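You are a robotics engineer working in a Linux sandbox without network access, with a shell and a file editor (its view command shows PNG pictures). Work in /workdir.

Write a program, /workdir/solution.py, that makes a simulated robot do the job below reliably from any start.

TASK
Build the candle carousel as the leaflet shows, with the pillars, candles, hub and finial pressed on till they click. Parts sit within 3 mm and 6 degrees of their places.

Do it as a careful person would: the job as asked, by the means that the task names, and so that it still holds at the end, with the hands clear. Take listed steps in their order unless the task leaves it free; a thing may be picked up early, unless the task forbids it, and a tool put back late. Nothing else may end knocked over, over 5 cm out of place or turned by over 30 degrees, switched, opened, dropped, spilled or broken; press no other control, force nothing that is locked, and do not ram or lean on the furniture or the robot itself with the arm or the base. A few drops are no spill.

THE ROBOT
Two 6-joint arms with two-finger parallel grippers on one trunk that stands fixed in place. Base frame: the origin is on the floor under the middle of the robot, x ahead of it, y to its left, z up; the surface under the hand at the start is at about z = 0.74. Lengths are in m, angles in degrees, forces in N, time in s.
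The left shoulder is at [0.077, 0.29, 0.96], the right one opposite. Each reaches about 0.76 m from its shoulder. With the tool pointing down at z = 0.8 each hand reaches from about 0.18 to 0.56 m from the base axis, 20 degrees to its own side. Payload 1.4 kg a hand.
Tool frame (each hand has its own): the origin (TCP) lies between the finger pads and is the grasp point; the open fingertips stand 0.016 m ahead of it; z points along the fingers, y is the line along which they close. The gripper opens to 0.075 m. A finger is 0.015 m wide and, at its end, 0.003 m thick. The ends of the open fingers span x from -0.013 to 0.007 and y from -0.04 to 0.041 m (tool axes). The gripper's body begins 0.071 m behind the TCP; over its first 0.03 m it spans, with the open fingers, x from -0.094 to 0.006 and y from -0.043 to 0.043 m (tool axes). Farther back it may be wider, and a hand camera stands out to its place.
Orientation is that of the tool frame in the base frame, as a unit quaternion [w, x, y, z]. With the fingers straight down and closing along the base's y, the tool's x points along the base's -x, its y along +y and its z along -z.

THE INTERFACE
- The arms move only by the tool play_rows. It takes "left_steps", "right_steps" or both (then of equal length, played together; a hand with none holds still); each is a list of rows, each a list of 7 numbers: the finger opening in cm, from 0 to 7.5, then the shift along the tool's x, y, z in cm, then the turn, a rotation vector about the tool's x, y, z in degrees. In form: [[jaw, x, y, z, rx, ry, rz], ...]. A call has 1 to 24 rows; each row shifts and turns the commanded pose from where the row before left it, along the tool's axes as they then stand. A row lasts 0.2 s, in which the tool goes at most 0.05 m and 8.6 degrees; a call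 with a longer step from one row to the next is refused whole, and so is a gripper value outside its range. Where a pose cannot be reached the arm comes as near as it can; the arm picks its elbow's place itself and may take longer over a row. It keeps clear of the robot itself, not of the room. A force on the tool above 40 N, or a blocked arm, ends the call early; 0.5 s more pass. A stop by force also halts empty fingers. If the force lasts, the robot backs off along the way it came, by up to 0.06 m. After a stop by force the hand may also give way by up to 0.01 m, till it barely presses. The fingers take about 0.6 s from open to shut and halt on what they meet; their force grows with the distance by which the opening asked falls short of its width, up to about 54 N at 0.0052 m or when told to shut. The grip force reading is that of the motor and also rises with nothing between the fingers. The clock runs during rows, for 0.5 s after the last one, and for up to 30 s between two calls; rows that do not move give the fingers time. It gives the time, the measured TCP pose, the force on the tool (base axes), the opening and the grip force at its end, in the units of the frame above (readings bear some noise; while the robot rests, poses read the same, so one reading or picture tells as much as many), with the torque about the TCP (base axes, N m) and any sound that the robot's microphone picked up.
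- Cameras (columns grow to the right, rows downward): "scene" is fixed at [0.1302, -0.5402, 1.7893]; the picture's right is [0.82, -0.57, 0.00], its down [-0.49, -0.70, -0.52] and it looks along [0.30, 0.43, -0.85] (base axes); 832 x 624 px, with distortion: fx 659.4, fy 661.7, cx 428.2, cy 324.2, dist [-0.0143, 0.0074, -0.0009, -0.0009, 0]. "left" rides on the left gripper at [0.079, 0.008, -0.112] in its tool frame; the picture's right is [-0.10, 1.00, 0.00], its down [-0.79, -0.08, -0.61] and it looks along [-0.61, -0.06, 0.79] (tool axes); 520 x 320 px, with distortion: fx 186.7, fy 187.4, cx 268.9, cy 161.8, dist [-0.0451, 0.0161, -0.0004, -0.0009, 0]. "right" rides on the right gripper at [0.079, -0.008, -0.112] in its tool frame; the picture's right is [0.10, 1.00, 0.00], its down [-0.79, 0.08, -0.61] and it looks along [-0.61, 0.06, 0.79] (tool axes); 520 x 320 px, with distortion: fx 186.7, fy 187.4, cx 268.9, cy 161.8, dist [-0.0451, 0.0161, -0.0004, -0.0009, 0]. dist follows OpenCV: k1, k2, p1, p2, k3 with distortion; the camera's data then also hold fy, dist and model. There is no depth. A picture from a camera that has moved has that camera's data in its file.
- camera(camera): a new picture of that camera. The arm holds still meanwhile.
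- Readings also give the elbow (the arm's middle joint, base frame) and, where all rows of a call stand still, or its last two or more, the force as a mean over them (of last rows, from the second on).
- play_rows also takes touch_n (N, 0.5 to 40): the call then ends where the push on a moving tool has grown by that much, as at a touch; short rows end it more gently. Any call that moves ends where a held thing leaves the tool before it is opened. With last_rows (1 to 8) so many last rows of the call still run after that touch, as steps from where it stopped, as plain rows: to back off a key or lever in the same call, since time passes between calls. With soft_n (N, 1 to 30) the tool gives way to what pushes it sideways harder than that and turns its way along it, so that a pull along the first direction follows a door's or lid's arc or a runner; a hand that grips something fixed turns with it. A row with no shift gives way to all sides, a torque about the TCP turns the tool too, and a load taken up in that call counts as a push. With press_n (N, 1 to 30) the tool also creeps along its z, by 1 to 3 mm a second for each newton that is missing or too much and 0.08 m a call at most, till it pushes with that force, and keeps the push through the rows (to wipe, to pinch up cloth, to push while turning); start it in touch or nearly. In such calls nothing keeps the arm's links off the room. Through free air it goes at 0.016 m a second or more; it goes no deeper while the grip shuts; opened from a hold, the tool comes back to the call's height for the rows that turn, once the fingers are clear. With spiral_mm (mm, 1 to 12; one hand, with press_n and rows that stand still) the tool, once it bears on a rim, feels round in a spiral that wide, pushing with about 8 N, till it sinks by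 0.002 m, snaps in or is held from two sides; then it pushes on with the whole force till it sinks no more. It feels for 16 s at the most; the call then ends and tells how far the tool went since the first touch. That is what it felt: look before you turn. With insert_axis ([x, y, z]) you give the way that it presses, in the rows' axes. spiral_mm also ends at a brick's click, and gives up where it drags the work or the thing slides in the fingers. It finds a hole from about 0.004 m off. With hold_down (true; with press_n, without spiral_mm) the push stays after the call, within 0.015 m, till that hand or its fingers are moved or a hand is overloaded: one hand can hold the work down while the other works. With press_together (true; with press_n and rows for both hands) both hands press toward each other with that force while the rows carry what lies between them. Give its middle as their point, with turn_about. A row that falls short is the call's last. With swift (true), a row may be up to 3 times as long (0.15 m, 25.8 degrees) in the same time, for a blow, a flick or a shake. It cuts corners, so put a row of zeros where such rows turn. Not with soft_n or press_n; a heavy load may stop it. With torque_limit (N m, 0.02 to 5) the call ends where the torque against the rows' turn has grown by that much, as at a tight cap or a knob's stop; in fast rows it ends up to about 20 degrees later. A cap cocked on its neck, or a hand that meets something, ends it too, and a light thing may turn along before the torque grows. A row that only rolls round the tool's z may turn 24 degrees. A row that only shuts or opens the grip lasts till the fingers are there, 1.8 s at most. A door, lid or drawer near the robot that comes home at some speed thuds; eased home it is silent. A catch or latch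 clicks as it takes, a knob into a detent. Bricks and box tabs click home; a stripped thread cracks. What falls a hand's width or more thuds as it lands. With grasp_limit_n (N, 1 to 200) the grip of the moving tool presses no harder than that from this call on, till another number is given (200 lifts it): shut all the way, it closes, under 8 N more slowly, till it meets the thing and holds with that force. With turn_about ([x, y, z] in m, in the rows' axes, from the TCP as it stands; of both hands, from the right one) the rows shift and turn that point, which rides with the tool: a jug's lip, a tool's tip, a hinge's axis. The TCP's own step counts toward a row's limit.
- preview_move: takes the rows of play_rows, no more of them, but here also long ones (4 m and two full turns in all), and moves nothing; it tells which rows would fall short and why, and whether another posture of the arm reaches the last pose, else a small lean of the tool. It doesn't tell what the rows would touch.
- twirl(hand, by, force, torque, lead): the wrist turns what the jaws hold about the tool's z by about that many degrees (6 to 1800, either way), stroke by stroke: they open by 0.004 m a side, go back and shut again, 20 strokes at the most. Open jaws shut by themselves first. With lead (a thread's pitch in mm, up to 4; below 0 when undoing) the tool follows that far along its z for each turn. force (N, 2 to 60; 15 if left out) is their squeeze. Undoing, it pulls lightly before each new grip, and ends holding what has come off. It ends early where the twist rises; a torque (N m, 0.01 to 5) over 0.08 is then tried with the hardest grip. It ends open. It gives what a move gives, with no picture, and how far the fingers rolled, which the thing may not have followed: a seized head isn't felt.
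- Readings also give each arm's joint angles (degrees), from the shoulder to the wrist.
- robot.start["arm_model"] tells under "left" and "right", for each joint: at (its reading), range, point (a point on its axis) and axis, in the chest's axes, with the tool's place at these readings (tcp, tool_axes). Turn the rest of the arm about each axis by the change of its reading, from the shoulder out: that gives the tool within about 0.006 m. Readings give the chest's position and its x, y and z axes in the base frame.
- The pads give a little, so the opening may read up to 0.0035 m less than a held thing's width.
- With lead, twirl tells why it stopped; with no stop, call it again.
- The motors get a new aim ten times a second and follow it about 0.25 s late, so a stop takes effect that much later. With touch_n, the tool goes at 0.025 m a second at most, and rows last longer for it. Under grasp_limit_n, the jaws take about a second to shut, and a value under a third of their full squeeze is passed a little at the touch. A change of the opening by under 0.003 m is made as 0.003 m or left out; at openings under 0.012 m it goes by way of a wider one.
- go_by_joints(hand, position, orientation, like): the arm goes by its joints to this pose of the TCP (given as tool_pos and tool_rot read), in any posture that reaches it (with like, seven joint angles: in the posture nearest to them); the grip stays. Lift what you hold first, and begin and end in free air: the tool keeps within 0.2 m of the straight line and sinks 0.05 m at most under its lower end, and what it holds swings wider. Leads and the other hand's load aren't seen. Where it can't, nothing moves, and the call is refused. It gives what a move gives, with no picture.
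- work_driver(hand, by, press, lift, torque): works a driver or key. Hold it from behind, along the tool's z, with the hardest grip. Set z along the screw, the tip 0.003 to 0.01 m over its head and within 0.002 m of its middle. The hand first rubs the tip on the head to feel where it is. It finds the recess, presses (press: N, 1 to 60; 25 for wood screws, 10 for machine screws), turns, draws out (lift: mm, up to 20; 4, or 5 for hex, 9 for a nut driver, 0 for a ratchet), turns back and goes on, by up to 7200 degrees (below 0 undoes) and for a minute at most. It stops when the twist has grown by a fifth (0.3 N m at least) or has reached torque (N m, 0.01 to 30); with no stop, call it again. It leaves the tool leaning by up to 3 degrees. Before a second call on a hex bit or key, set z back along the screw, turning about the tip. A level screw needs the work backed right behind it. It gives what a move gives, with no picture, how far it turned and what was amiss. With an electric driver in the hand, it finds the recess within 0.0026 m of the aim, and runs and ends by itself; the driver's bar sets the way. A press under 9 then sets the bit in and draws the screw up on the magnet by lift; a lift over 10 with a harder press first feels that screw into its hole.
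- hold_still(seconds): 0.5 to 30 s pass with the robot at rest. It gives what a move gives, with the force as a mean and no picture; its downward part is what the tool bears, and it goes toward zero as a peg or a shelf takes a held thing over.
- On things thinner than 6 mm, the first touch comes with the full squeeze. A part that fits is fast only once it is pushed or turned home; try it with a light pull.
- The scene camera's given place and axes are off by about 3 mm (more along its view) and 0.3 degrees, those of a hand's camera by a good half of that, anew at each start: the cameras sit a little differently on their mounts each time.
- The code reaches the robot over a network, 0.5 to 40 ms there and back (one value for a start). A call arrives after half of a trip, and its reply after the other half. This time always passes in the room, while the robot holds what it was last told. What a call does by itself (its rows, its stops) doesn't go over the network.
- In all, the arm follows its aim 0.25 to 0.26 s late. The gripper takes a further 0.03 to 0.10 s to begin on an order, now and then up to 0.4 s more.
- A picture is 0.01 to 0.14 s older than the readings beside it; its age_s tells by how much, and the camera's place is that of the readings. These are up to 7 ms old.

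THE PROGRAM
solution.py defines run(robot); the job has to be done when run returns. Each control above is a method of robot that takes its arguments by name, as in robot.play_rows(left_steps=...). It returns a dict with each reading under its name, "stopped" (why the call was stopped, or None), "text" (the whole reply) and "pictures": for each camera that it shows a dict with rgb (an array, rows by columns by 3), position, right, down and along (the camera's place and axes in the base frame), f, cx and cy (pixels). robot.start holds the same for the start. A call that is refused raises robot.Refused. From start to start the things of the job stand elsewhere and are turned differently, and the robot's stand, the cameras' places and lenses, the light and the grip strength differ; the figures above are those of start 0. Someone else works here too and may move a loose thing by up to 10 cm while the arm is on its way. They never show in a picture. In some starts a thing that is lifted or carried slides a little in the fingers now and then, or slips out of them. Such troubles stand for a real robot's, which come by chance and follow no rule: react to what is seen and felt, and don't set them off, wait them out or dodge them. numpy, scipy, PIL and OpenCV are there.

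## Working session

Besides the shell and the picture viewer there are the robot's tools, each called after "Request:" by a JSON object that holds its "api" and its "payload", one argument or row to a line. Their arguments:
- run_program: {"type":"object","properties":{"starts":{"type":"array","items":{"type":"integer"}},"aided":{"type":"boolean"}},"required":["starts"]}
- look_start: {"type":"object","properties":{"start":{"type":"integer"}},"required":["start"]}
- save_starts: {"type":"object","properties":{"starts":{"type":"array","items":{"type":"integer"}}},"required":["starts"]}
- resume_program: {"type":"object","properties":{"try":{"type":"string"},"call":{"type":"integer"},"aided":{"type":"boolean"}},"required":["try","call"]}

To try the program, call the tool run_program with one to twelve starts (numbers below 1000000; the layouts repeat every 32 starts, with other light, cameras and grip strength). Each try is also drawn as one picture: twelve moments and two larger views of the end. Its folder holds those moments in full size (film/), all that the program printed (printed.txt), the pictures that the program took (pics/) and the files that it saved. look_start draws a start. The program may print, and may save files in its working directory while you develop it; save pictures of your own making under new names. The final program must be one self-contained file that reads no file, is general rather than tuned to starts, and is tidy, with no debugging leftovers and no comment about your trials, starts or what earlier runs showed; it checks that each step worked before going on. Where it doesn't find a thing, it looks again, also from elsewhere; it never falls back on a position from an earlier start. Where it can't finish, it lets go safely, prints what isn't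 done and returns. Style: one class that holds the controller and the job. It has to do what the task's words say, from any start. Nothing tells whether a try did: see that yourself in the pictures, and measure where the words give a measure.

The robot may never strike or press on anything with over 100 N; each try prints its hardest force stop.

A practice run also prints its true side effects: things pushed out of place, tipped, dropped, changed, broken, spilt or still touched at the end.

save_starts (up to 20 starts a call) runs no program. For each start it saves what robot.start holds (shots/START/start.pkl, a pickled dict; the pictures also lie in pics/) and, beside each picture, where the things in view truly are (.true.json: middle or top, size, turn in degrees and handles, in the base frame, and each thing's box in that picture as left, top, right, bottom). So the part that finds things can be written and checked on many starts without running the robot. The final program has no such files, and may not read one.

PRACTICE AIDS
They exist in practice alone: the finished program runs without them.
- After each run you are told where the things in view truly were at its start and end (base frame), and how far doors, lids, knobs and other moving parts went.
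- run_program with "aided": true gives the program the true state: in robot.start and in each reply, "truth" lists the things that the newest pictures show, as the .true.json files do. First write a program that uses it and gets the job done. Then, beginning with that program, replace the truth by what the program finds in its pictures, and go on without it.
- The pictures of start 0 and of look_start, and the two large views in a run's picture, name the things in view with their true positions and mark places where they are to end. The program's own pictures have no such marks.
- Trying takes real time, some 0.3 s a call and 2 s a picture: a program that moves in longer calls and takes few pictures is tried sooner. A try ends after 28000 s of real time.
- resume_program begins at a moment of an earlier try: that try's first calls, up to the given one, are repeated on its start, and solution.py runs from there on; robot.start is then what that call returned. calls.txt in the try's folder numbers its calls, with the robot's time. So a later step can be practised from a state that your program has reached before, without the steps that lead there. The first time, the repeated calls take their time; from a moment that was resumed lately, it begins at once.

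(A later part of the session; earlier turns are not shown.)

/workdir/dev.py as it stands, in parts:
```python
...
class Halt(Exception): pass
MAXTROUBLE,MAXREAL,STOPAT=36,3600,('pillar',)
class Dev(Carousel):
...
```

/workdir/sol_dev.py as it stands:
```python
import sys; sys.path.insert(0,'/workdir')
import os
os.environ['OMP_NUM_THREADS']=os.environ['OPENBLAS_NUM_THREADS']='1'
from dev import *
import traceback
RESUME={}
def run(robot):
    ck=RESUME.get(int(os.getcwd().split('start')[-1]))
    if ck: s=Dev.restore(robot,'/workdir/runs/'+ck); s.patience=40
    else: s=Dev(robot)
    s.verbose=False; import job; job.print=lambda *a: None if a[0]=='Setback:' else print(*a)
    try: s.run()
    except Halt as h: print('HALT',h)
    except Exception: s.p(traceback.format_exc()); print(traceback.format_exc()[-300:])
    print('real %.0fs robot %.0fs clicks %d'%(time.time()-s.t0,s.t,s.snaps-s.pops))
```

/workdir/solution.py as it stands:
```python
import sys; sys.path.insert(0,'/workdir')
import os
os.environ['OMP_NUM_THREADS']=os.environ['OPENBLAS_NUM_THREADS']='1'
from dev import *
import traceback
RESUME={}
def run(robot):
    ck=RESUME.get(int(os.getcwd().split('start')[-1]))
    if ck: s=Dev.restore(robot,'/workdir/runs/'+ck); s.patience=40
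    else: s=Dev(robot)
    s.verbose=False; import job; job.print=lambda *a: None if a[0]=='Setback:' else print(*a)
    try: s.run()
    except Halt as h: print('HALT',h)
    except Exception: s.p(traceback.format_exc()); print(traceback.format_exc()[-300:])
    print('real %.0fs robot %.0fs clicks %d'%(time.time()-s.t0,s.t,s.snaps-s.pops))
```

```bash
cd /workdir; sed -n '/^class Canvas/,/^# -.*ways to hold/p' final.py
```

```text
class Canvas:
    """What the known things should look like in a picture, at half its resolution; DARK where it cannot be told."""
    view: View
    rays: np.ndarray
    depth: np.ndarray
    material: np.ndarray


def make_canvas(view, things, table):
    pixels = np.mgrid[0.5:view.image.shape[1]:2, 0.5:view.image.shape[0]:2].T
    eye, rays = view.T[:3, 3], pixel_rays(view, pixels).reshape(*pixels.shape[:2], 3)
    depth = (TABLE_Z - eye[2]) / np.minimum(rays[..., 2], -1e-3)
    spots = eye[:2] + depth[..., None] * rays[..., :2]
    canvas = Canvas(view, rays, depth, np.where(((spots > table[0]) & (spots < table[1])).all(-1), TABLE, DARK))
    paint(canvas, things)
    return canvas


def paint(canvas, things):
    depth, _, material, _ = cast([(thing.shape, thing.T) for thing in things], canvas.view.T[:3, 3],
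                                 canvas.rays.reshape(-1, 3))
    nearer = depth < canvas.depth.ravel()
    canvas.depth.ravel()[nearer] = depth[nearer]
    canvas.material.ravel()[nearer] = np.where(material > GREEN, DARK, material)[nearer]


def gains_at(canvas, u, v, material):
    """How much better these pixels fit a material than they fit what is known, and which of them can tell."""
    codes, known = colour_codes(canvas.view)[v, u], canvas.material[v >> 1, u >> 1]
    telling = known != DARK
    return (SHARES[codes, material] - SHARES[codes, known]) * telling, telling


def colour_fit(canvas, kind, poses):
    """For each pose of a thing, in pixels: what it would gain, its area in sight, and its whole area."""
    points, materials, areas = SURFACES[kind]
    view, local = canvas.view, (inv(canvas.view.T) @ poses).astype(np.float32)
    x, y, z = spots = np.moveaxis(local[:, :3, :3] @ points.T + local[:, :3, 3:], 1, 0)
    toward = -unit((spots.mean(2).T[:, None] @ local[:, :3, :3])[:, 0])
    blend, depth = np.exp(40 * (toward @ np.float32(DIRECTIONS.T) - 1)), np.sqrt(x * x + y * y + z * z)
    area = blend / blend.sum(1, keepdims=True) @ areas * depth * float(view.K[0, 0]) ** 2 / np.maximum(z, 0.03) ** 3
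    pixels = to_pixels(view, np.moveaxis(spots, 0, -1))
    inside = in_picture(view, pixels, 0)
    u, v = ((pixels[..., k] * inside + 0.5).astype(int) for k in (0, 1))
    gains, telling = gains_at(canvas, u, v, materials)
    seen = area * (inside & telling & (depth < canvas.depth[v >> 1, u >> 1] + 25 * MM))
    return (seen * gains).sum(1), seen.sum(1), area.sum(1)


def alike(kind, A, B):
    """Whether two poses of a thing are about the same, but for its symmetry."""
    probes = SHAPES[kind].edge_points[::len(SHAPES[kind].edge_points) // 8].T
    apart = (A @ spin(SYMMETRY.get(kind, ALL_ROUND)) - B)[:, :3] @ np.vstack([probes, np.ones(probes.shape[1])])
    return np.linalg.norm(apart, axis=1).max(1).min() < 6 * MM + 0.1 * SHAPES[kind].radius


def main_material(kind):
    _, materials, areas = SURFACES[kind]
    return np.bincount(materials, areas.sum(0)).argmax()


def blobs(canvas, kind):
    """Patches of pixels, largest first, that have a thing's colour and are not accounted for."""
    rows, columns = np.ogrid[:canvas.view.image.shape[0], :canvas.view.image.shape[1]]
    gains = cv2.blur(gains_at(canvas, columns, rows, main_material(kind))[0], (3, 3))
    core = cv2.erode(gains, np.ones((2, 2))) > 0.5
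    labels = cv2.connectedComponents(cv2.dilate(np.uint8(core), np.ones((3, 3))))[1] * core
    sizes = np.bincount(labels.ravel())[1:]
    for label in np.argsort(-sizes)[:10]:
        v, u = np.nonzero(labels == label + 1)
        area = sizes[label] * (np.median(canvas.depth[v >> 1, u >> 1]) / canvas.view.K[0, 0]) ** 2
        if area > 0.12 * SURFACES[kind][2].sum(1).mean():
            yield np.c_[u, v]


def guesses(canvas, kind, rests, perching, blob, rng):
    """Poses in which a thing that lies about would account for a patch of pixels."""
    (points, materials, _), eye, count = SURFACES[kind], canvas.view.T[:3, 3], 700
    seeds, points = rng.choice(blob, count), points[materials == main_material(kind)]
    rays = pixel_rays(canvas.view, seeds)
    under = np.minimum(eye[2] + canvas.depth[seeds[:, 1] >> 1, seeds[:, 0] >> 1] * rays[:, 2] - TABLE_Z, 38 * MM)
    ways = rng.integers(len(rests), size=count)
    yaws = rng.uniform(-1, 1, count) * (0.3 if kind == "leaflet" else math.pi)
    poses = spin(yaws) @ np.array([resting(kind, *angles) for angles in rests])[ways]
    poses[:, 2, 3] += under * perching
    marks = np.einsum("nij,nj->ni", poses[:, :3, :3], rng.choice(points, count)) + poses[:, :3, 3]
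    poses[:, :3, 3] += eye + rays * (marks[:, 2:] - eye[2]) / rays[:, 2:] - marks
    order = np.argsort(-colour_fit(canvas, kind, poses)[0])
    niches = np.unique((10 * ways + yaws // (math.pi / 4))[order], return_index=True)[1]
    poses = poses[order[np.union1d(np.sort(niches)[:20], range(6))]]
    size, centre = points.std(0).max() * 2, pose(points.mean(0))
    for scale in (0.3, 0.2, 0.14, 0.09, 0.06, 0.04, 0.025):
        steps = rng.normal(size=(len(poses), 12, 6)) * [size, size, 0, 0, 0, 1.5] * scale * (np.arange(12) > 0)[:, None]
        trials = nudged((poses @ centre)[:, None], steps) @ inv(centre)
        gains = colour_fit(canvas, kind, trials.reshape(-1, 4, 4))[0].reshape(len(poses), -1)
        poses = trials[np.arange(len(poses)), gains.argmax(1)][np.argsort(-gains.max(1))[:max(10, len(poses) - 3)]]
    return list(poses)


FLAT = ("leaflet", "base", "tray", "rack", "block", "yoke", "hub")
PERCHING = ("vane", "tree", "pillar", "candle", "finial", "hub")
TURNS = {"base": np.arange(8, 120, 8), "tray": [90], "rack": [90], "turntable": np.arange(15, 120, 15), "hub": [20, 40]}


def nearest_turn(T, near, turns):
    """Pose T spun as close to `near` as it gets: by one of some even turns, or by any angle if there are none."""
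    turn = yaw_of(inv(T) @ near)
    return T @ spin(turn if turns is None else turn - wrap(turn, 2 * math.pi / len(turns)))


# ---------------------------------------------------------------- the robot's body and its clearance

# Sections of a finger in mm: z, the range of x, and how far its faces lie outside the jaw's gap.
FINGER = np.array([(16, -6.3, 3.8, 0, 3.3), (-5, -22.4, 3, 0, 7.3), (-53.5, -76, 7.8, 4.9, 21), (-72, -90, 8, 5, 23)])
TRUNK = make_shape([cone for y in (-300, 300) for cone in lathe([(858, 50), (990, 50)], DARK, (60, y))],
                   [box(-100, 173, -444, 444, 804, 858, DARK)], 100)
FAR = 0.04      # a clearance that counts as free


def finger_shape(sign):
    rings = [[(x0, sign * inner, z), (x1, sign * inner, z), (x1, sign * outer, z), (x0, sign * outer, z)]
             for z, x0, x1, inner, outer in FINGER]
    return make_shape([], [(np.array(b + a), DARK) for a, b in zip(rings, rings[1:])], 2)


def finger_balls():
    """Balls (x, y, z, radius) that fill the finger on the +y side of a shut gripper."""
    balls = []
    for z in (14.3, 10, 5, -1, -8, -17, -28, -42, -60):
        x0, x1, inner, outer = (np.interp(-z, -FINGER[:, 0], column) for column in FINGER.T[1:])
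        radius = (outer - inner) / 2
        count = round((x1 - x0) / (2 * radius + 3)) + 1
        balls += [(x, inner + radius, z, radius) for x in np.linspace(x0 + radius, x1 - radius, count)]
    return np.array(balls + [(-84, 14, -66, 16)]) * MM


FINGER_SHAPES = [finger_shape(1), finger_shape(-1)]
PALM_SHAPE = make_shape([], [box(-94, 6, -43, 43, -100, -64, DARK)], 4)
FINGER_BALLS = finger_balls()
HAND_BALLS = np.array([(x, y, -84, 22) for x in (-82, -57, -32, -8) for y in (-33, -11, 11, 33)]
                      + [(-44, 0, z, 36) for z in (-115, -145, -175)]
                      + [(x, 0, -122, 14) for x in (0, 20, 40, 60)] + [(85, 0, -120, 27)]) * MM


def finger_pair(opening):
    finger = FINGER_BALLS + [0, opening / 2, 0, 0]
    return np.vstack([finger, finger * [1, -1, 1, 1]])


def hand_balls(opening):
    return np.vstack([finger_pair(opening), HAND_BALLS])


def load_balls(load):
    """Balls on the edges of a held thing, in tool axes."""
    points = outline_points(load.shape, X)[0]
    points = points[np.unique((points / (7 * MM)).round(), axis=0, return_index=True)[1]]
    return np.c_[apply(load.local, points), np.full(len(points), 2 * MM)]


def body_balls(arm, q, balls):
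    """Centres (posture by ball) and radii of the balls that ride on the tool and of those on the links."""
    points, axes, T = linkage(arm, q)
    shoulder, elbow, knuckle, centre = (points[:, k] for k in (1, 2, 3, 4))
    links = [(elbow + share * (shoulder - elbow), 55) for share in (0, 0.3)]
    links += [(knuckle + share * (elbow - knuckle), 50) for share in (0, 0.25, 0.5, 0.75)]
    motor = -0.055 * SIDE[arm.name] * axes[:, 4]
    links += [(centre + motor, 42), ((centre + knuckle) / 2 + motor, 42)]
    riding = balls[:, :3] @ T[:, :3, :3].transpose(0, 2, 1) + T[:, None, :3, 3]
    return (np.concatenate([riding, np.stack([p for p, _ in links], 1)], 1),
            np.r_[balls[:, 3], [r * MM for _, r in links]])


def distance(shape, points):
    """How far points in its own frame lie outside a shape (an underestimate near sharp corners)."""
    best = np.full(len(points), np.inf)
    radial = {}
    for x, y, z0, z1, r0, r1, material in shape.cones:
        if material != HOLE:
            if (x, y) not in radial:
                radial[x, y] = np.hypot(points[:, 0] - x, points[:, 1] - y)
            level = np.clip(points[:, 2], z0, z1)
            out, over = radial[x, y] - r0 - (r1 - r0) * (level - z0) / (z1 - z0), np.abs(points[:, 2] - level)
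            best = np.minimum(best, np.where(over > 0, np.hypot(np.maximum(out, 0), over), np.maximum(out, level - z1)))
    for planes in shape.planes[shape.hull_material != HOLE]:
        best = np.minimum(best, (points @ planes[:, :3].T + planes[:, 3]).max(1))
    return best


def clearance(centres, radii, solids, bulk_weight=1.0):
    """For each posture, the least gap (up to FAR) between its balls and the table or the (shape, pose) pairs.

    The gaps of the big balls, which model the robot roughly, may be made to count for less.
    """
    gaps = np.minimum(centres[..., 2] - TABLE_Z - radii, FAR)
    flat, radii = centres.reshape(-1, 3), np.broadcast_to(radii, gaps.shape).ravel()
    gaps, xs = gaps.ravel(), np.ascontiguousarray(flat.T)
    for shape, T in solids:
        outline = apply(T, shape.edge_points)
        low, high = outline.min(0) - FAR, outline.max(0) + FAR
        near = np.flatnonzero((xs[2] - radii < high[2]) & (np.abs(2 * xs[1] - low[1] - high[1])
                                                          < high[1] - low[1] + 2 * radii))
        near = near[np.abs(2 * xs[0, near] - low[0] - high[0]) < high[0] - low[0] + 2 * radii[near]]
        if len(near):
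            gaps[near] = np.minimum(gaps[near], distance(shape, apply(inv(T), flat[near])) - radii[near])
    gaps = np.where((radii > 15 * MM) & (gaps < FAR), bulk_weight * gaps, gaps)
    return gaps.reshape(centres.shape[:2]).min(1)


PARKED = np.array([-55, -5, 75, 65, 90, 0]) * DEG
BULK = np.array([(0, 0, -10, 50), (-45, 0, -65, 75), (-44, 0, -150, 45), (85, 0, -120, 35)]) * MM


def stride_for(room):
    return np.clip(0.008 + 0.9 * room, 0.01, 0.042)


def posture_path(arm, corners):
    """Postures along straight lines in joint space, and a length in which the tool's turn counts too."""
    q = np.vstack([corners[0]] + [np.linspace(a, b, math.ceil(np.abs((b - a) * LEVERS).sum() / 0.025) + 2)[1:]
                                  for a, b in zip(corners, corners[1:])])
    T = linkage(arm, q)[2]
    turns = np.linalg.norm(np.diff(T[:, :3, :3], axis=0), axis=(1, 2)) / math.sqrt(2)
    steps = np.maximum(np.linalg.norm(np.diff(T[:, :3, 3], axis=0), axis=1), 0.3 * turns)
    return q, np.r_[0, np.cumsum(np.maximum(steps, 0.2 * np.abs(np.diff(q, axis=0)).max(1)) + 1e-6)]


LEVERS = np.array([0.5, 0.4, 0.35, 0.2, 0.15, 0.1])


def via_postures(arm, start, goal, rng):
    """Batches of ever more roundabout choices of postures to pass between two poses."""
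    def within_reach(*tools):
        q, slack = joints_for(arm, np.array(tools))
        return [list(q)] if slack.min() > 3 * DEG else []

    def lifted(T, height, back):
        return raised(T, height) @ pose(-back * Z)

    plans = [[]]
    for top in (0, 0.87, 0.95, 1.02):
        for back in (0, 0.06):
            plans += within_reach(*(lifted(T, max(0.03, top - T[2, 3] - back), back) for T in (start, goal)))
    yield plans
    ends = joints_for(arm, np.array([start, goal]))[0]
    for _ in range(8):
        plans = []
        for _ in range(40):
            aside = [pose(polar(*rng.uniform(0, (0.14 * rng.integers(2), 6.3, 0.02)))) @ T for T in (start, goal)]
            out, back = (sum(within_reach(T) + within_reach(lifted(T, *rng.uniform(0, (0.2, 0.1)))), []) for T in aside)
            middle = ends[0] + rng.random(6) * (ends[1] - ends[0]) + rng.normal(0, 12 * DEG, 6)
            middle[1:3] += rng.random() * (PARKED[1:3] - middle[1:3])
            middle = np.clip(middle, JOINT_RANGE[:, 0] + 8 * DEG, JOINT_RANGE[:, 1] - 8 * DEG)
            plans.append(out + [middle] * rng.integers(2) + back[::-1])
        yield plans


# ---------------------------------------------------------------- ways to hold the parts, and their places
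```

```bash
cd /workdir; sed -i "s/MAXTROUBLE,MAXREAL,STOPAT=36,3600,('pillar',)/MAXTROUBLE,MAXREAL,STOPAT=36,4200,()/" dev.py; python3 finalize.py; rm -rf src_v56; cp -r src src_v56; cp final.py final_v56.py; cp final.py solution.py; python3 -c "import solution"
```

```text
unused names []
2580 lines; over 120: 0 over 130: 0
```

Request:
{"api": "run_program", "payload": {
  "starts": [100,101,102,103,104,105,106,107,108,109]
}}

```text
start 100: the program ran to its end; ended at 1355 s after 914 calls; force stops 0; side effects: none; picture: runs/056_start100/film.png
truly, at the start (base frame, m): carousel base middle [0.505, 0.009, 0.756], turned -95.0 degrees; turntable middle [0.433, -0.53, 0.83], turned -122.0 degrees; fir tree middle [0.638, -0.242, 0.771], turned 84.0 degrees; fir tree middle [0.355, -0.104, 0.752], turned 1.0 degrees; fir tree middle [0.319, -0.215, 0.771], turned 107.0 degrees; three-armed yoke middle [0.651, -0.385, 0.752], turned -78.0 degrees; vane middle [0.342, 0.392, 0.755], turned -64.0 degrees; vane middle [0.44, 0.29, 0.767], turned 0.0 degrees; vane middle [0.44, 0.215, 0.767], turned 0.0 degrees; vane middle [0.431, 0.429, 0.751], turned 80.0 degrees; vane middle [0.755, 0.37, 0.747], turned 43.0 degrees; vane middle [0.681, 0.059, 0.747], turned -83.0 degrees; pillar middle [0.473, -0.178, 0.825], turned -90.0 degrees; candle middle [0.418, -0.178, 0.783], turned -90.0 degrees; pillar middle [0.473, -0.23, 0.825], turned -90.0 degrees; candle middle [0.418, -0.23, 0.783], turned -90.0 degrees
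truly, at the end (base frame, m): carousel base middle [0.505, 0.009, 0.756], turned -95.0 degrees; turntable middle [0.506, 0.009, 0.844], turned -88.0 degrees; fir tree middle [0.472, 0.007, 0.802], turned 46.0 degrees; fir tree middle [0.524, -0.021, 0.802], turned 21.0 degrees; fir tree middle [0.522, 0.038, 0.801], turned 41.0 degrees; three-armed yoke middle [0.524, 0.007, 0.901], turned -95.0 degrees; vane middle [0.442, -0.023, 0.962], turned -154.0 degrees; vane middle [0.51, 0.079, 0.961], turned 86.0 degrees; vane middle [0.569, 0.04, 0.961], turned 26.0 degrees; vane middle [0.447, 0.048, 0.962], turned 146.0 degrees; vane middle [0.501, -0.062, 0.962], turned -94.0 degrees; vane middle [0.565, -0.03, 0.962], turned -34.0 degrees; pillar middle [0.475, 0.075, 0.823], turned -100.0 degrees; candle middle [0.562, 0.089, 0.797], turned -95.0 degrees; pillar middle [0.464, -0.051, 0.823], turned -55.0 degrees; candle middle [0.408, 0.017, 0.797], turned -70.0 degrees
Setback: the tree lies otherwise than expected
Setback: the yoke slipped out
Setback: the hands cannot get at the vane
All parts are built in.

start 101: the program ran to its end; ended at 229 s after 132 calls; force stops 0; side effects: none; picture: runs/056_start101/film.png
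truly, at the start (base frame, m): carousel base middle [0.455, -0.012, 0.756], turned -86.0 degrees; turntable middle [0.364, -0.455, 0.83], turned -136.0 degrees; fir tree middle [0.227, 0.08, 0.771], turned 156.0 degrees; fir tree middle [0.432, -0.332, 0.771], turned 83.0 degrees; fir tree middle [0.448, -0.412, 0.771], turned -9.0 degrees; three-armed yoke middle [0.575, -0.266, 0.752], turned 85.0 degrees; vane middle [0.35, 0.402, 0.751], turned 79.0 degrees; vane middle [0.248, 0.428, 0.754], turned -80.0 degrees; vane middle [0.34, 0.215, 0.767], turned 0.0 degrees; vane middle [0.593, 0.361, 0.747], turned -86.0 degrees; vane middle [0.49, 0.29, 0.767], turned 0.0 degrees; vane middle [0.54, 0.179, 0.747], turned 6.0 degrees; pillar middle [0.352, -0.186, 0.825], turned -91.0 degrees; candle middle [0.297, -0.185, 0.783], turned -91.0 degrees; pillar middle [0.351, -0.238, 0.825], turned -91.0 degrees; candle middle [0.296, -0.237, 0.783], turned -91.0 degrees
truly, at the end (base frame, m): carousel base middle [0.455, -0.012, 0.756], turned -86.0 degrees; turntable middle [0.349, -0.462, 0.824], turned -140.0 degrees; fir tree middle [0.227, 0.08, 0.771], turned 156.0 degrees; fir tree middle [0.432, -0.332, 0.771], turned 83.0 degrees; fir tree middle [0.448, -0.412, 0.771], turned -9.0 degrees; three-armed yoke middle [0.575, -0.266, 0.752], turned 85.0 degrees; vane middle [0.35, 0.402, 0.751], turned 79.0 degrees; vane middle [0.248, 0.428, 0.754], turned -80.0 degrees; vane middle [0.34, 0.215, 0.767], turned 0.0 degrees; vane middle [0.593, 0.361, 0.747], turned -86.0 degrees; vane middle [0.49, 0.29, 0.767], turned 0.0 degrees; vane middle [0.542, 0.505, 0.747], turned -175.0 degrees; pillar middle [0.352, -0.186, 0.825], turned -91.0 degrees; candle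 middle [0.297, -0.185, 0.783], turned -91.0 degrees; pillar middle [0.351, -0.238, 0.825], turned -91.0 degrees; candle middle [0.296, -0.237, 0.783], turned -91.0 degrees
Setback: the turntable lies otherwise than expected
Setback: the jaws missed the turntable
Not done: 1 x turntable not built in, 3 x tree not built in, 3 x pillar not built in, 3 x candle not built in, 1 x yoke not built in, 1 x hub not built in, 6 x vane not built in, 1 x finial not built in

start 102: the program ran to its end; ended at 1477 s after 895 calls; force stops 0; side effects: none; picture: runs/056_start102/film.png
truly, at the start (base frame, m): carousel base middle [0.409, 0.116, 0.756], turned -88.0 degrees; turntable middle [0.249, -0.38, 0.83], turned -160.0 degrees; fir tree middle [0.424, -0.086, 0.771], turned 173.0 degrees; fir tree middle [0.52, -0.143, 0.771], turned -56.0 degrees; fir tree middle [0.212, -0.134, 0.771], turned -46.0 degrees; three-armed yoke middle [0.515, -0.316, 0.752], turned 64.0 degrees; vane middle [0.34, 0.465, 0.767], turned 0.0 degrees; vane middle [0.222, 0.13, 0.747], turned -95.0 degrees; vane middle [0.363, 0.384, 0.755], turned 38.0 degrees; vane middle [0.49, 0.465, 0.767], turned 0.0 degrees; vane middle [0.402, 0.579, 0.747], turned 156.0 degrees; vane middle [0.566, 0.284, 0.747], turned -8.0 degrees; pillar middle [0.373, -0.078, 0.825], turned -90.0 degrees; candle middle [0.318, -0.078, 0.783], turned -90.0 degrees; pillar middle [0.373, -0.13, 0.825], turned -90.0 degrees; candle middle [0.318, -0.13, 0.783], turned -90.0 degrees
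truly, at the end (base frame, m): carousel base middle [0.409, 0.116, 0.756], turned -88.0 degrees; turntable middle [0.41, 0.116, 0.844], turned 2.0 degrees; fir tree middle [0.38, 0.132, 0.802], turned -171.0 degrees; fir tree middle [0.411, 0.082, 0.801], turned -29.0 degrees; fir tree middle [0.438, 0.134, 0.801], turned -7.0 degrees; three-armed yoke middle [0.401, 0.099, 0.901], turned 152.0 degrees; vane middle [0.343, 0.138, 0.962], turned 161.0 degrees; vane middle [0.423, 0.046, 0.961], turned -79.0 degrees; vane middle [0.477, 0.092, 0.961], turned -19.0 degrees; vane middle [0.463, 0.162, 0.962], turned 41.0 degrees; vane middle [0.356, 0.069, 0.962], turned -139.0 degrees; vane middle [0.396, 0.185, 0.962], turned 101.0 degrees; pillar middle [0.376, 0.051, 0.823], turned -73.0 degrees; candle middle [0.462, 0.033, 0.797], turned -77.0 degrees; pillar middle [0.37, 0.178, 0.823], turned -78.0 degrees; candle middle [0.312, 0.112, 0.797], turned -93.0 degrees
Setback: the creeping vane is not where it was heading
Setback: the vane has crept out of the jaws' way
Setback: the vane lies otherwise than expected
Setback: the vane lies otherwise than expected
Setback: something keeps the jaws from the vane
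Setback: the hands cannot get at the vane
Setback: the hands cannot get at the vane
All parts are built in.

start 103: the program ran to its end; ended at 1089 s after 788 calls; force stops 0; side effects: none; picture: runs/056_start103/film.png
truly, at the start (base frame, m): carousel base middle [0.492, 0.049, 0.756], turned -88.0 degrees; turntable middle [0.387, -0.48, 0.83], turned -69.0 degrees; fir tree middle [0.26, -0.092, 0.771], turned -124.0 degrees; fir tree middle [0.302, -0.183, 0.771], turned 175.0 degrees; fir tree middle [0.277, -0.342, 0.771], turned 134.0 degrees; three-armed yoke middle [0.609, -0.287, 0.752], turned 87.0 degrees; vane middle [0.356, 0.507, 0.747], turned -79.0 degrees; vane middle [0.295, 0.265, 0.754], turned -58.0 degrees; vane middle [0.297, 0.443, 0.747], turned 102.0 degrees; vane middle [0.56, 0.501, 0.747], turned 81.0 degrees; vane middle [0.54, 0.34, 0.767], turned 0.0 degrees; vane middle [0.631, 0.238, 0.747], turned 26.0 degrees; pillar middle [0.447, -0.128, 0.825], turned -84.0 degrees; candle middle [0.392, -0.133, 0.783], turned -84.0 degrees; pillar middle [0.452, -0.18, 0.825], turned -84.0 degrees; candle middle [0.397, -0.185, 0.783], turned -84.0 degrees
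truly, at the end (base frame, m): carousel base middle [0.491, 0.049, 0.756], turned -88.0 degrees; turntable middle [0.491, 0.049, 0.844], turned -141.0 degrees; fir tree middle [0.479, 0.017, 0.802], turned 52.0 degrees; fir tree middle [0.47, 0.075, 0.801], turned 141.0 degrees; fir tree middle [0.525, 0.054, 0.801], turned 101.0 degrees; three-armed yoke middle [0.483, 0.033, 0.901], turned 152.0 degrees; vane middle [0.514, -0.019, 0.962], turned -71.0 degrees; vane middle [0.538, 0.102, 0.962], turned 48.0 degrees; vane middle [0.561, 0.034, 0.962], turned -11.0 degrees; vane middle [0.444, -0.005, 0.962], turned -131.0 degrees; vane middle [0.469, 0.116, 0.962], turned 109.0 degrees; vane middle [0.422, 0.062, 0.962], turned 169.0 degrees; pillar middle [0.564, 0.052, 0.823], turned -112.0 degrees; candle middle [0.394, 0.045, 0.797], turned -57.0 degrees; pillar middle [0.458, -0.016, 0.823], turned -31.0 degrees; candle middle [0.544, -0.034, 0.797], turned -52.0 degrees
All parts are built in.

start 104: the program ran to its end; ended at 1166 s after 807 calls; force stops 0; side effects: none; picture: runs/056_start104/film.png
truly, at the start (base frame, m): carousel base middle [0.409, 0.11, 0.756], turned -87.0 degrees; turntable middle [0.362, -0.447, 0.83], turned -131.0 degrees; fir tree middle [0.215, -0.084, 0.771], turned -114.0 degrees; fir tree middle [0.212, -0.282, 0.771], turned 27.0 degrees; fir tree middle [0.451, -0.139, 0.771], turned 135.0 degrees; three-armed yoke middle [0.587, -0.309, 0.752], turned -16.0 degrees; vane middle [0.415, 0.561, 0.747], turned -106.0 degrees; vane middle [0.34, 0.39, 0.767], turned 0.0 degrees; vane middle [0.34, 0.315, 0.767], turned 0.0 degrees; vane middle [0.203, 0.335, 0.744], turned -66.0 degrees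; vane middle [0.577, 0.485, 0.747], turned 65.0 degrees; vane middle [0.631, 0.295, 0.747], turned 43.0 degrees; pillar middle [0.38, -0.099, 0.825], turned -87.0 degrees; candle middle [0.325, -0.103, 0.783], turned -87.0 degrees; pillar middle [0.383, -0.151, 0.825], turned -87.0 degrees; candle middle [0.328, -0.154, 0.783], turned -87.0 degrees
truly, at the end (base frame, m): carousel base middle [0.41, 0.11, 0.756], turned -87.0 degrees; turntable middle [0.41, 0.11, 0.844], turned -141.0 degrees; fir tree middle [0.397, 0.078, 0.802], turned 50.0 degrees; fir tree middle [0.443, 0.115, 0.801], turned 173.0 degrees; fir tree middle [0.388, 0.136, 0.802], turned -78.0 degrees; three-armed yoke middle [0.4, 0.126, 0.901], turned 33.0 degrees; vane middle [0.346, 0.141, 0.962], turned 154.0 degrees; vane middle [0.405, 0.181, 0.962], turned 94.0 degrees; vane middle [0.468, 0.15, 0.961], turned 34.0 degrees; vane middle [0.473, 0.079, 0.961], turned -26.0 degrees; vane middle [0.351, 0.07, 0.962], turned -146.0 degrees; vane middle [0.415, 0.039, 0.962], turned -86.0 degrees; pillar middle [0.376, 0.045, 0.823], turned -68.0 degrees; candle middle [0.312, 0.105, 0.797], turned -74.0 degrees; pillar middle [0.37, 0.171, 0.823], turned -76.0 degrees; candle middle [0.454, 0.197, 0.797], turned -99.0 degrees
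Setback: the vane has crept out of the jaws' way
Setback: the jaws do not seem to hold the vane
Setback: the vane lies otherwise than expected
All parts are built in.

start 105: the program ran to its end; ended at 1340 s after 1006 calls; force stops 0; side effects: none; picture: runs/056_start105/film.png
truly, at the start (base frame, m): carousel base middle [0.514, 0.035, 0.756], turned -95.0 degrees; turntable middle [0.413, -0.467, 0.838], turned -63.0 degrees; fir tree middle [0.568, -0.164, 0.771], turned 24.0 degrees; fir tree middle [0.304, -0.32, 0.751], turned 176.0 degrees; fir tree middle [0.614, -0.175, 0.771], turned -170.0 degrees; three-armed yoke middle [0.629, -0.374, 0.752], turned -6.0 degrees; vane middle [0.451, 0.411, 0.767], turned -3.0 degrees; vane middle [0.447, 0.336, 0.767], turned -3.0 degrees; vane middle [0.351, 0.272, 0.747], turned 107.0 degrees; vane middle [0.647, 0.469, 0.747], turned 14.0 degrees; vane middle [0.484, 0.544, 0.747], turned -63.0 degrees; vane middle [0.656, 0.246, 0.747], turned -159.0 degrees; pillar middle [0.457, -0.153, 0.825], turned -98.0 degrees; candle middle [0.403, -0.146, 0.783], turned -98.0 degrees; pillar middle [0.451, -0.205, 0.825], turned -98.0 degrees; candle middle [0.396, -0.198, 0.783], turned -98.0 degrees
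truly, at the end (base frame, m): carousel base middle [0.512, 0.035, 0.756], turned -95.0 degrees; turntable middle [0.512, 0.034, 0.845], turned 93.0 degrees; fir tree middle [0.546, 0.037, 0.801], turned 119.0 degrees; fir tree middle [0.493, 0.063, 0.802], turned -116.0 degrees; fir tree middle [0.496, 0.005, 0.801], turned -174.0 degrees; three-armed yoke middle [0.504, 0.051, 0.901], turned 25.0 degrees; vane middle [0.558, 0.088, 0.962], turned 50.0 degrees; vane middle [0.582, 0.021, 0.961], turned -10.0 degrees; vane middle [0.442, 0.046, 0.962], turned 170.0 degrees; vane middle [0.8, 0.495, 0.747], turned -168.0 degrees; vane middle [0.466, -0.02, 0.961], turned -130.0 degrees; vane middle [0.536, -0.033, 0.961], turned -70.0 degrees; pillar middle [0.481, 0.102, 0.823], turned -99.0 degrees; candle middle [0.568, 0.115, 0.797], turned -117.0 degrees; pillar middle [0.584, 0.029, 0.823], turned -22.0 degrees; candle middle [0.414, 0.044, 0.797], turned 119.0 degrees
Setback: the vane has crept out of the jaws' way
Setback: the jaws missed the turntable
Setback: something is in the way of the pillar
Setback: the candle sticks in the rack
Setback: the candle lies otherwise than expected
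Setback: the candle sticks in the rack
Setback: the jaws missed the candle
Setback: the hands cannot get at the vane
Setback: the hands cannot get at the vane
Setback: the hands cannot get at the vane
Setback: the hands cannot get at the vane
Setback: the hands cannot get at the vane
Setback: the hands cannot get at the vane
Setback: the hands cannot get at the vane
Setback: the hands cannot get at the vane
Setback: the hands cannot get at the vane
Setback: the hands cannot get at the vane
Setback: the hands cannot get at the vane
Setback: the hands cannot get at the vane
Not done: 1 x vane not built in, 1 x finial not built in

start 106: the program ran to its end; ended at 1176 s after 834 calls; force stops 0; side effects: none; picture: runs/056_start106/film.png
truly, at the start (base frame, m): carousel base middle [0.423, 0.157, 0.756], turned -85.0 degrees; turntable middle [0.289, -0.372, 0.83], turned -80.0 degrees; fir tree middle [0.263, 0.118, 0.771], turned -148.0 degrees; fir tree middle [0.206, 0.061, 0.771], turned -3.0 degrees; fir tree middle [0.187, -0.107, 0.751], turned -126.0 degrees; three-armed yoke middle [0.567, -0.222, 0.752], turned -109.0 degrees; vane middle [0.529, 0.374, 0.747], turned -94.0 degrees; vane middle [0.34, 0.44, 0.767], turned 0.0 degrees; vane middle [0.3, 0.318, 0.75], turned 5.0 degrees; vane middle [0.384, 0.63, 0.747], turned -69.0 degrees; vane middle [0.237, 0.478, 0.747], turned 101.0 degrees; vane middle [0.553, 0.525, 0.747], turned 11.0 degrees; pillar middle [0.36, -0.025, 0.825], turned -81.0 degrees; candle middle [0.306, -0.034, 0.783], turned -81.0 degrees; pillar middle [0.369, -0.076, 0.825], turned -81.0 degrees; candle middle [0.315, -0.085, 0.783], turned -81.0 degrees
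truly, at the end (base frame, m): carousel base middle [0.424, 0.156, 0.756], turned -85.0 degrees; turntable middle [0.423, 0.156, 0.844], turned -16.0 degrees; fir tree middle [0.4, 0.181, 0.802], turned -14.0 degrees; fir tree middle [0.457, 0.164, 0.801], turned -67.0 degrees; fir tree middle [0.414, 0.124, 0.801], turned -179.0 degrees; three-armed yoke middle [0.443, 0.158, 0.901], turned -85.0 degrees; vane middle [0.494, 0.147, 0.962], turned -7.0 degrees; vane middle [0.451, 0.091, 0.962], turned -67.0 degrees; vane middle [0.353, 0.165, 0.962], turned 173.0 degrees; vane middle [0.396, 0.221, 0.962], turned 113.0 degrees; vane middle [0.466, 0.212, 0.962], turned 53.0 degrees; vane middle [0.381, 0.099, 0.962], turned -127.0 degrees; pillar middle [0.382, 0.216, 0.823], turned -75.0 degrees; candle middle [0.465, 0.245, 0.797], turned -26.0 degrees; pillar middle [0.393, 0.09, 0.823], turned -101.0 degrees; candle middle [0.326, 0.148, 0.797], turned -66.0 degrees
All parts are built in.

start 107: the program ran to its end; ended at 1236 s after 894 calls; force stops 0; side effects: none; picture: runs/056_start107/film.png
truly, at the start (base frame, m): carousel base middle [0.452, -0.009, 0.756], turned -92.0 degrees; turntable middle [0.304, -0.522, 0.83], turned -47.0 degrees; fir tree middle [0.518, -0.167, 0.771], turned 15.0 degrees; fir tree middle [0.266, -0.02, 0.771], turned -155.0 degrees; fir tree middle [0.429, -0.208, 0.771], turned -52.0 degrees; three-armed yoke middle [0.51, -0.384, 0.752], turned 82.0 degrees; vane middle [0.285, 0.484, 0.747], turned -151.0 degrees; vane middle [0.201, 0.336, 0.744], turned 54.0 degrees; vane middle [0.36, 0.222, 0.761], turned 171.0 degrees; vane middle [0.623, 0.313, 0.747], turned -146.0 degrees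; vane middle [0.472, 0.366, 0.754], turned 100.0 degrees; vane middle [0.569, 0.169, 0.747], turned 7.0 degrees; pillar middle [0.347, -0.184, 0.825], turned -88.0 degrees; candle middle [0.292, -0.186, 0.783], turned -88.0 degrees; pillar middle [0.348, -0.236, 0.825], turned -88.0 degrees; candle middle [0.293, -0.238, 0.783], turned -88.0 degrees
truly, at the end (base frame, m): carousel base middle [0.453, -0.009, 0.756], turned -92.0 degrees; turntable middle [0.452, -0.008, 0.844], turned -43.0 degrees; fir tree middle [0.443, 0.024, 0.801], turned 176.0 degrees; fir tree middle [0.486, -0.017, 0.802], turned -174.0 degrees; fir tree middle [0.429, -0.033, 0.802], turned -23.0 degrees; three-armed yoke middle [0.443, -0.025, 0.901], turned 148.0 degrees; vane middle [0.523, -0.007, 0.962], turned 1.0 degrees; vane middle [0.382, -0.01, 0.962], turned -179.0 degrees; vane middle [0.489, -0.069, 0.962], turned -59.0 degrees; vane middle [0.416, 0.052, 0.962], turned 121.0 degrees; vane middle [0.419, -0.071, 0.962], turned -119.0 degrees; vane middle [0.486, 0.054, 0.962], turned 61.0 degrees; pillar middle [0.414, -0.07, 0.823], turned -81.0 degrees; candle middle [0.505, 0.074, 0.797], turned -80.0 degrees; pillar middle [0.419, 0.056, 0.823], turned -106.0 degrees; candle middle [0.498, -0.095, 0.797], turned -96.0 degrees
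All parts are built in.

start 108: the program ran to its end; ended at 1105 s after 816 calls; force stops 0; side effects: none; picture: runs/056_start108/film.png
truly, at the start (base frame, m): carousel base middle [0.501, 0.041, 0.756], turned -98.0 degrees; turntable middle [0.324, -0.5, 0.83], turned 158.0 degrees; fir tree middle [0.456, -0.403, 0.771], turned 175.0 degrees; fir tree middle [0.446, -0.282, 0.771], turned -88.0 degrees; fir tree middle [0.536, -0.138, 0.771], turned -22.0 degrees; three-armed yoke middle [0.693, -0.325, 0.752], turned 139.0 degrees; vane middle [0.273, 0.393, 0.747], turned -81.0 degrees; vane middle [0.54, 0.251, 0.747], turned -86.0 degrees; vane middle [0.406, 0.309, 0.755], turned 93.0 degrees; vane middle [0.413, 0.5, 0.747], turned 166.0 degrees; vane middle [0.645, 0.486, 0.747], turned -142.0 degrees; vane middle [0.633, 0.339, 0.747], turned -58.0 degrees; pillar middle [0.395, -0.157, 0.825], turned -91.0 degrees; candle middle [0.34, -0.156, 0.783], turned -91.0 degrees; pillar middle [0.394, -0.209, 0.825], turned -91.0 degrees; candle middle [0.339, -0.208, 0.783], turned -91.0 degrees
truly, at the end (base frame, m): carousel base middle [0.502, 0.041, 0.756], turned -98.0 degrees; turntable middle [0.501, 0.041, 0.844], turned -73.0 degrees; fir tree middle [0.526, 0.018, 0.801], turned -90.0 degrees; fir tree middle [0.509, 0.074, 0.801], turned 5.0 degrees; fir tree middle [0.469, 0.031, 0.802], turned 9.0 degrees; three-armed yoke middle [0.491, 0.026, 0.901], turned 143.0 degrees; vane middle [0.431, 0.045, 0.962], turned 177.0 degrees; vane middle [0.54, 0.101, 0.962], turned 57.0 degrees; vane middle [0.463, -0.018, 0.962], turned -123.0 degrees; vane middle [0.534, -0.022, 0.962], turned -63.0 degrees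; vane middle [0.469, 0.104, 0.962], turned 117.0 degrees; vane middle [0.572, 0.037, 0.962], turned -3.0 degrees; pillar middle [0.574, 0.032, 0.823], turned -114.0 degrees; candle middle [0.561, 0.119, 0.797], turned -98.0 degrees; pillar middle [0.474, 0.109, 0.823], turned -78.0 degrees; candle middle [0.404, 0.054, 0.797], turned -84.0 degrees
Setback: no clear way for the right arm
All parts are built in.

start 109: the program ran to its end; ended at 1143 s after 862 calls; force stops 0; side effects: none; picture: runs/056_start109/film.png
truly, at the start (base frame, m): carousel base middle [0.425, 0.042, 0.756], turned -90.0 degrees; turntable middle [0.331, -0.455, 0.83], turned -10.0 degrees; fir tree middle [0.441, -0.329, 0.771], turned -126.0 degrees; fir tree middle [0.444, -0.218, 0.771], turned 25.0 degrees; fir tree middle [0.24, 0.073, 0.771], turned 130.0 degrees; three-armed yoke middle [0.574, -0.23, 0.752], turned 96.0 degrees; vane middle [0.393, 0.505, 0.747], turned 10.0 degrees; vane middle [0.34, 0.34, 0.767], turned 0.0 degrees; vane middle [0.227, 0.329, 0.747], turned 77.0 degrees; vane middle [0.581, 0.507, 0.747], turned 110.0 degrees; vane middle [0.58, 0.318, 0.747], turned 0.0 degrees; vane middle [0.549, 0.224, 0.747], turned -3.0 degrees; pillar middle [0.35, -0.124, 0.825], turned -84.0 degrees; candle middle [0.296, -0.129, 0.783], turned -84.0 degrees; pillar middle [0.356, -0.176, 0.825], turned -84.0 degrees; candle middle [0.301, -0.181, 0.783], turned -84.0 degrees
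truly, at the end (base frame, m): carousel base middle [0.425, 0.042, 0.756], turned -90.0 degrees; turntable middle [0.425, 0.042, 0.844], turned 31.0 degrees; fir tree middle [0.391, 0.041, 0.801], turned 174.0 degrees; fir tree middle [0.443, 0.013, 0.802], turned -171.0 degrees; fir tree middle [0.441, 0.072, 0.801], turned 118.0 degrees; three-armed yoke middle [0.416, 0.027, 0.901], turned 150.0 degrees; vane middle [0.461, -0.018, 0.962], turned -59.0 degrees; vane middle [0.459, 0.105, 0.961], turned 61.0 degrees; vane middle [0.354, 0.042, 0.962], turned -179.0 degrees; vane middle [0.388, 0.103, 0.961], turned 121.0 degrees; vane middle [0.495, 0.044, 0.962], turned 1.0 degrees; vane middle [0.39, -0.019, 0.962], turned -119.0 degrees; pillar middle [0.389, 0.106, 0.823], turned -66.0 degrees; candle middle [0.474, 0.127, 0.797], turned -101.0 degrees; pillar middle [0.388, -0.021, 0.823], turned -19.0 degrees; pillar middle [0.498, 0.042, 0.823], turned -55.0 degrees
All parts are built in.
```

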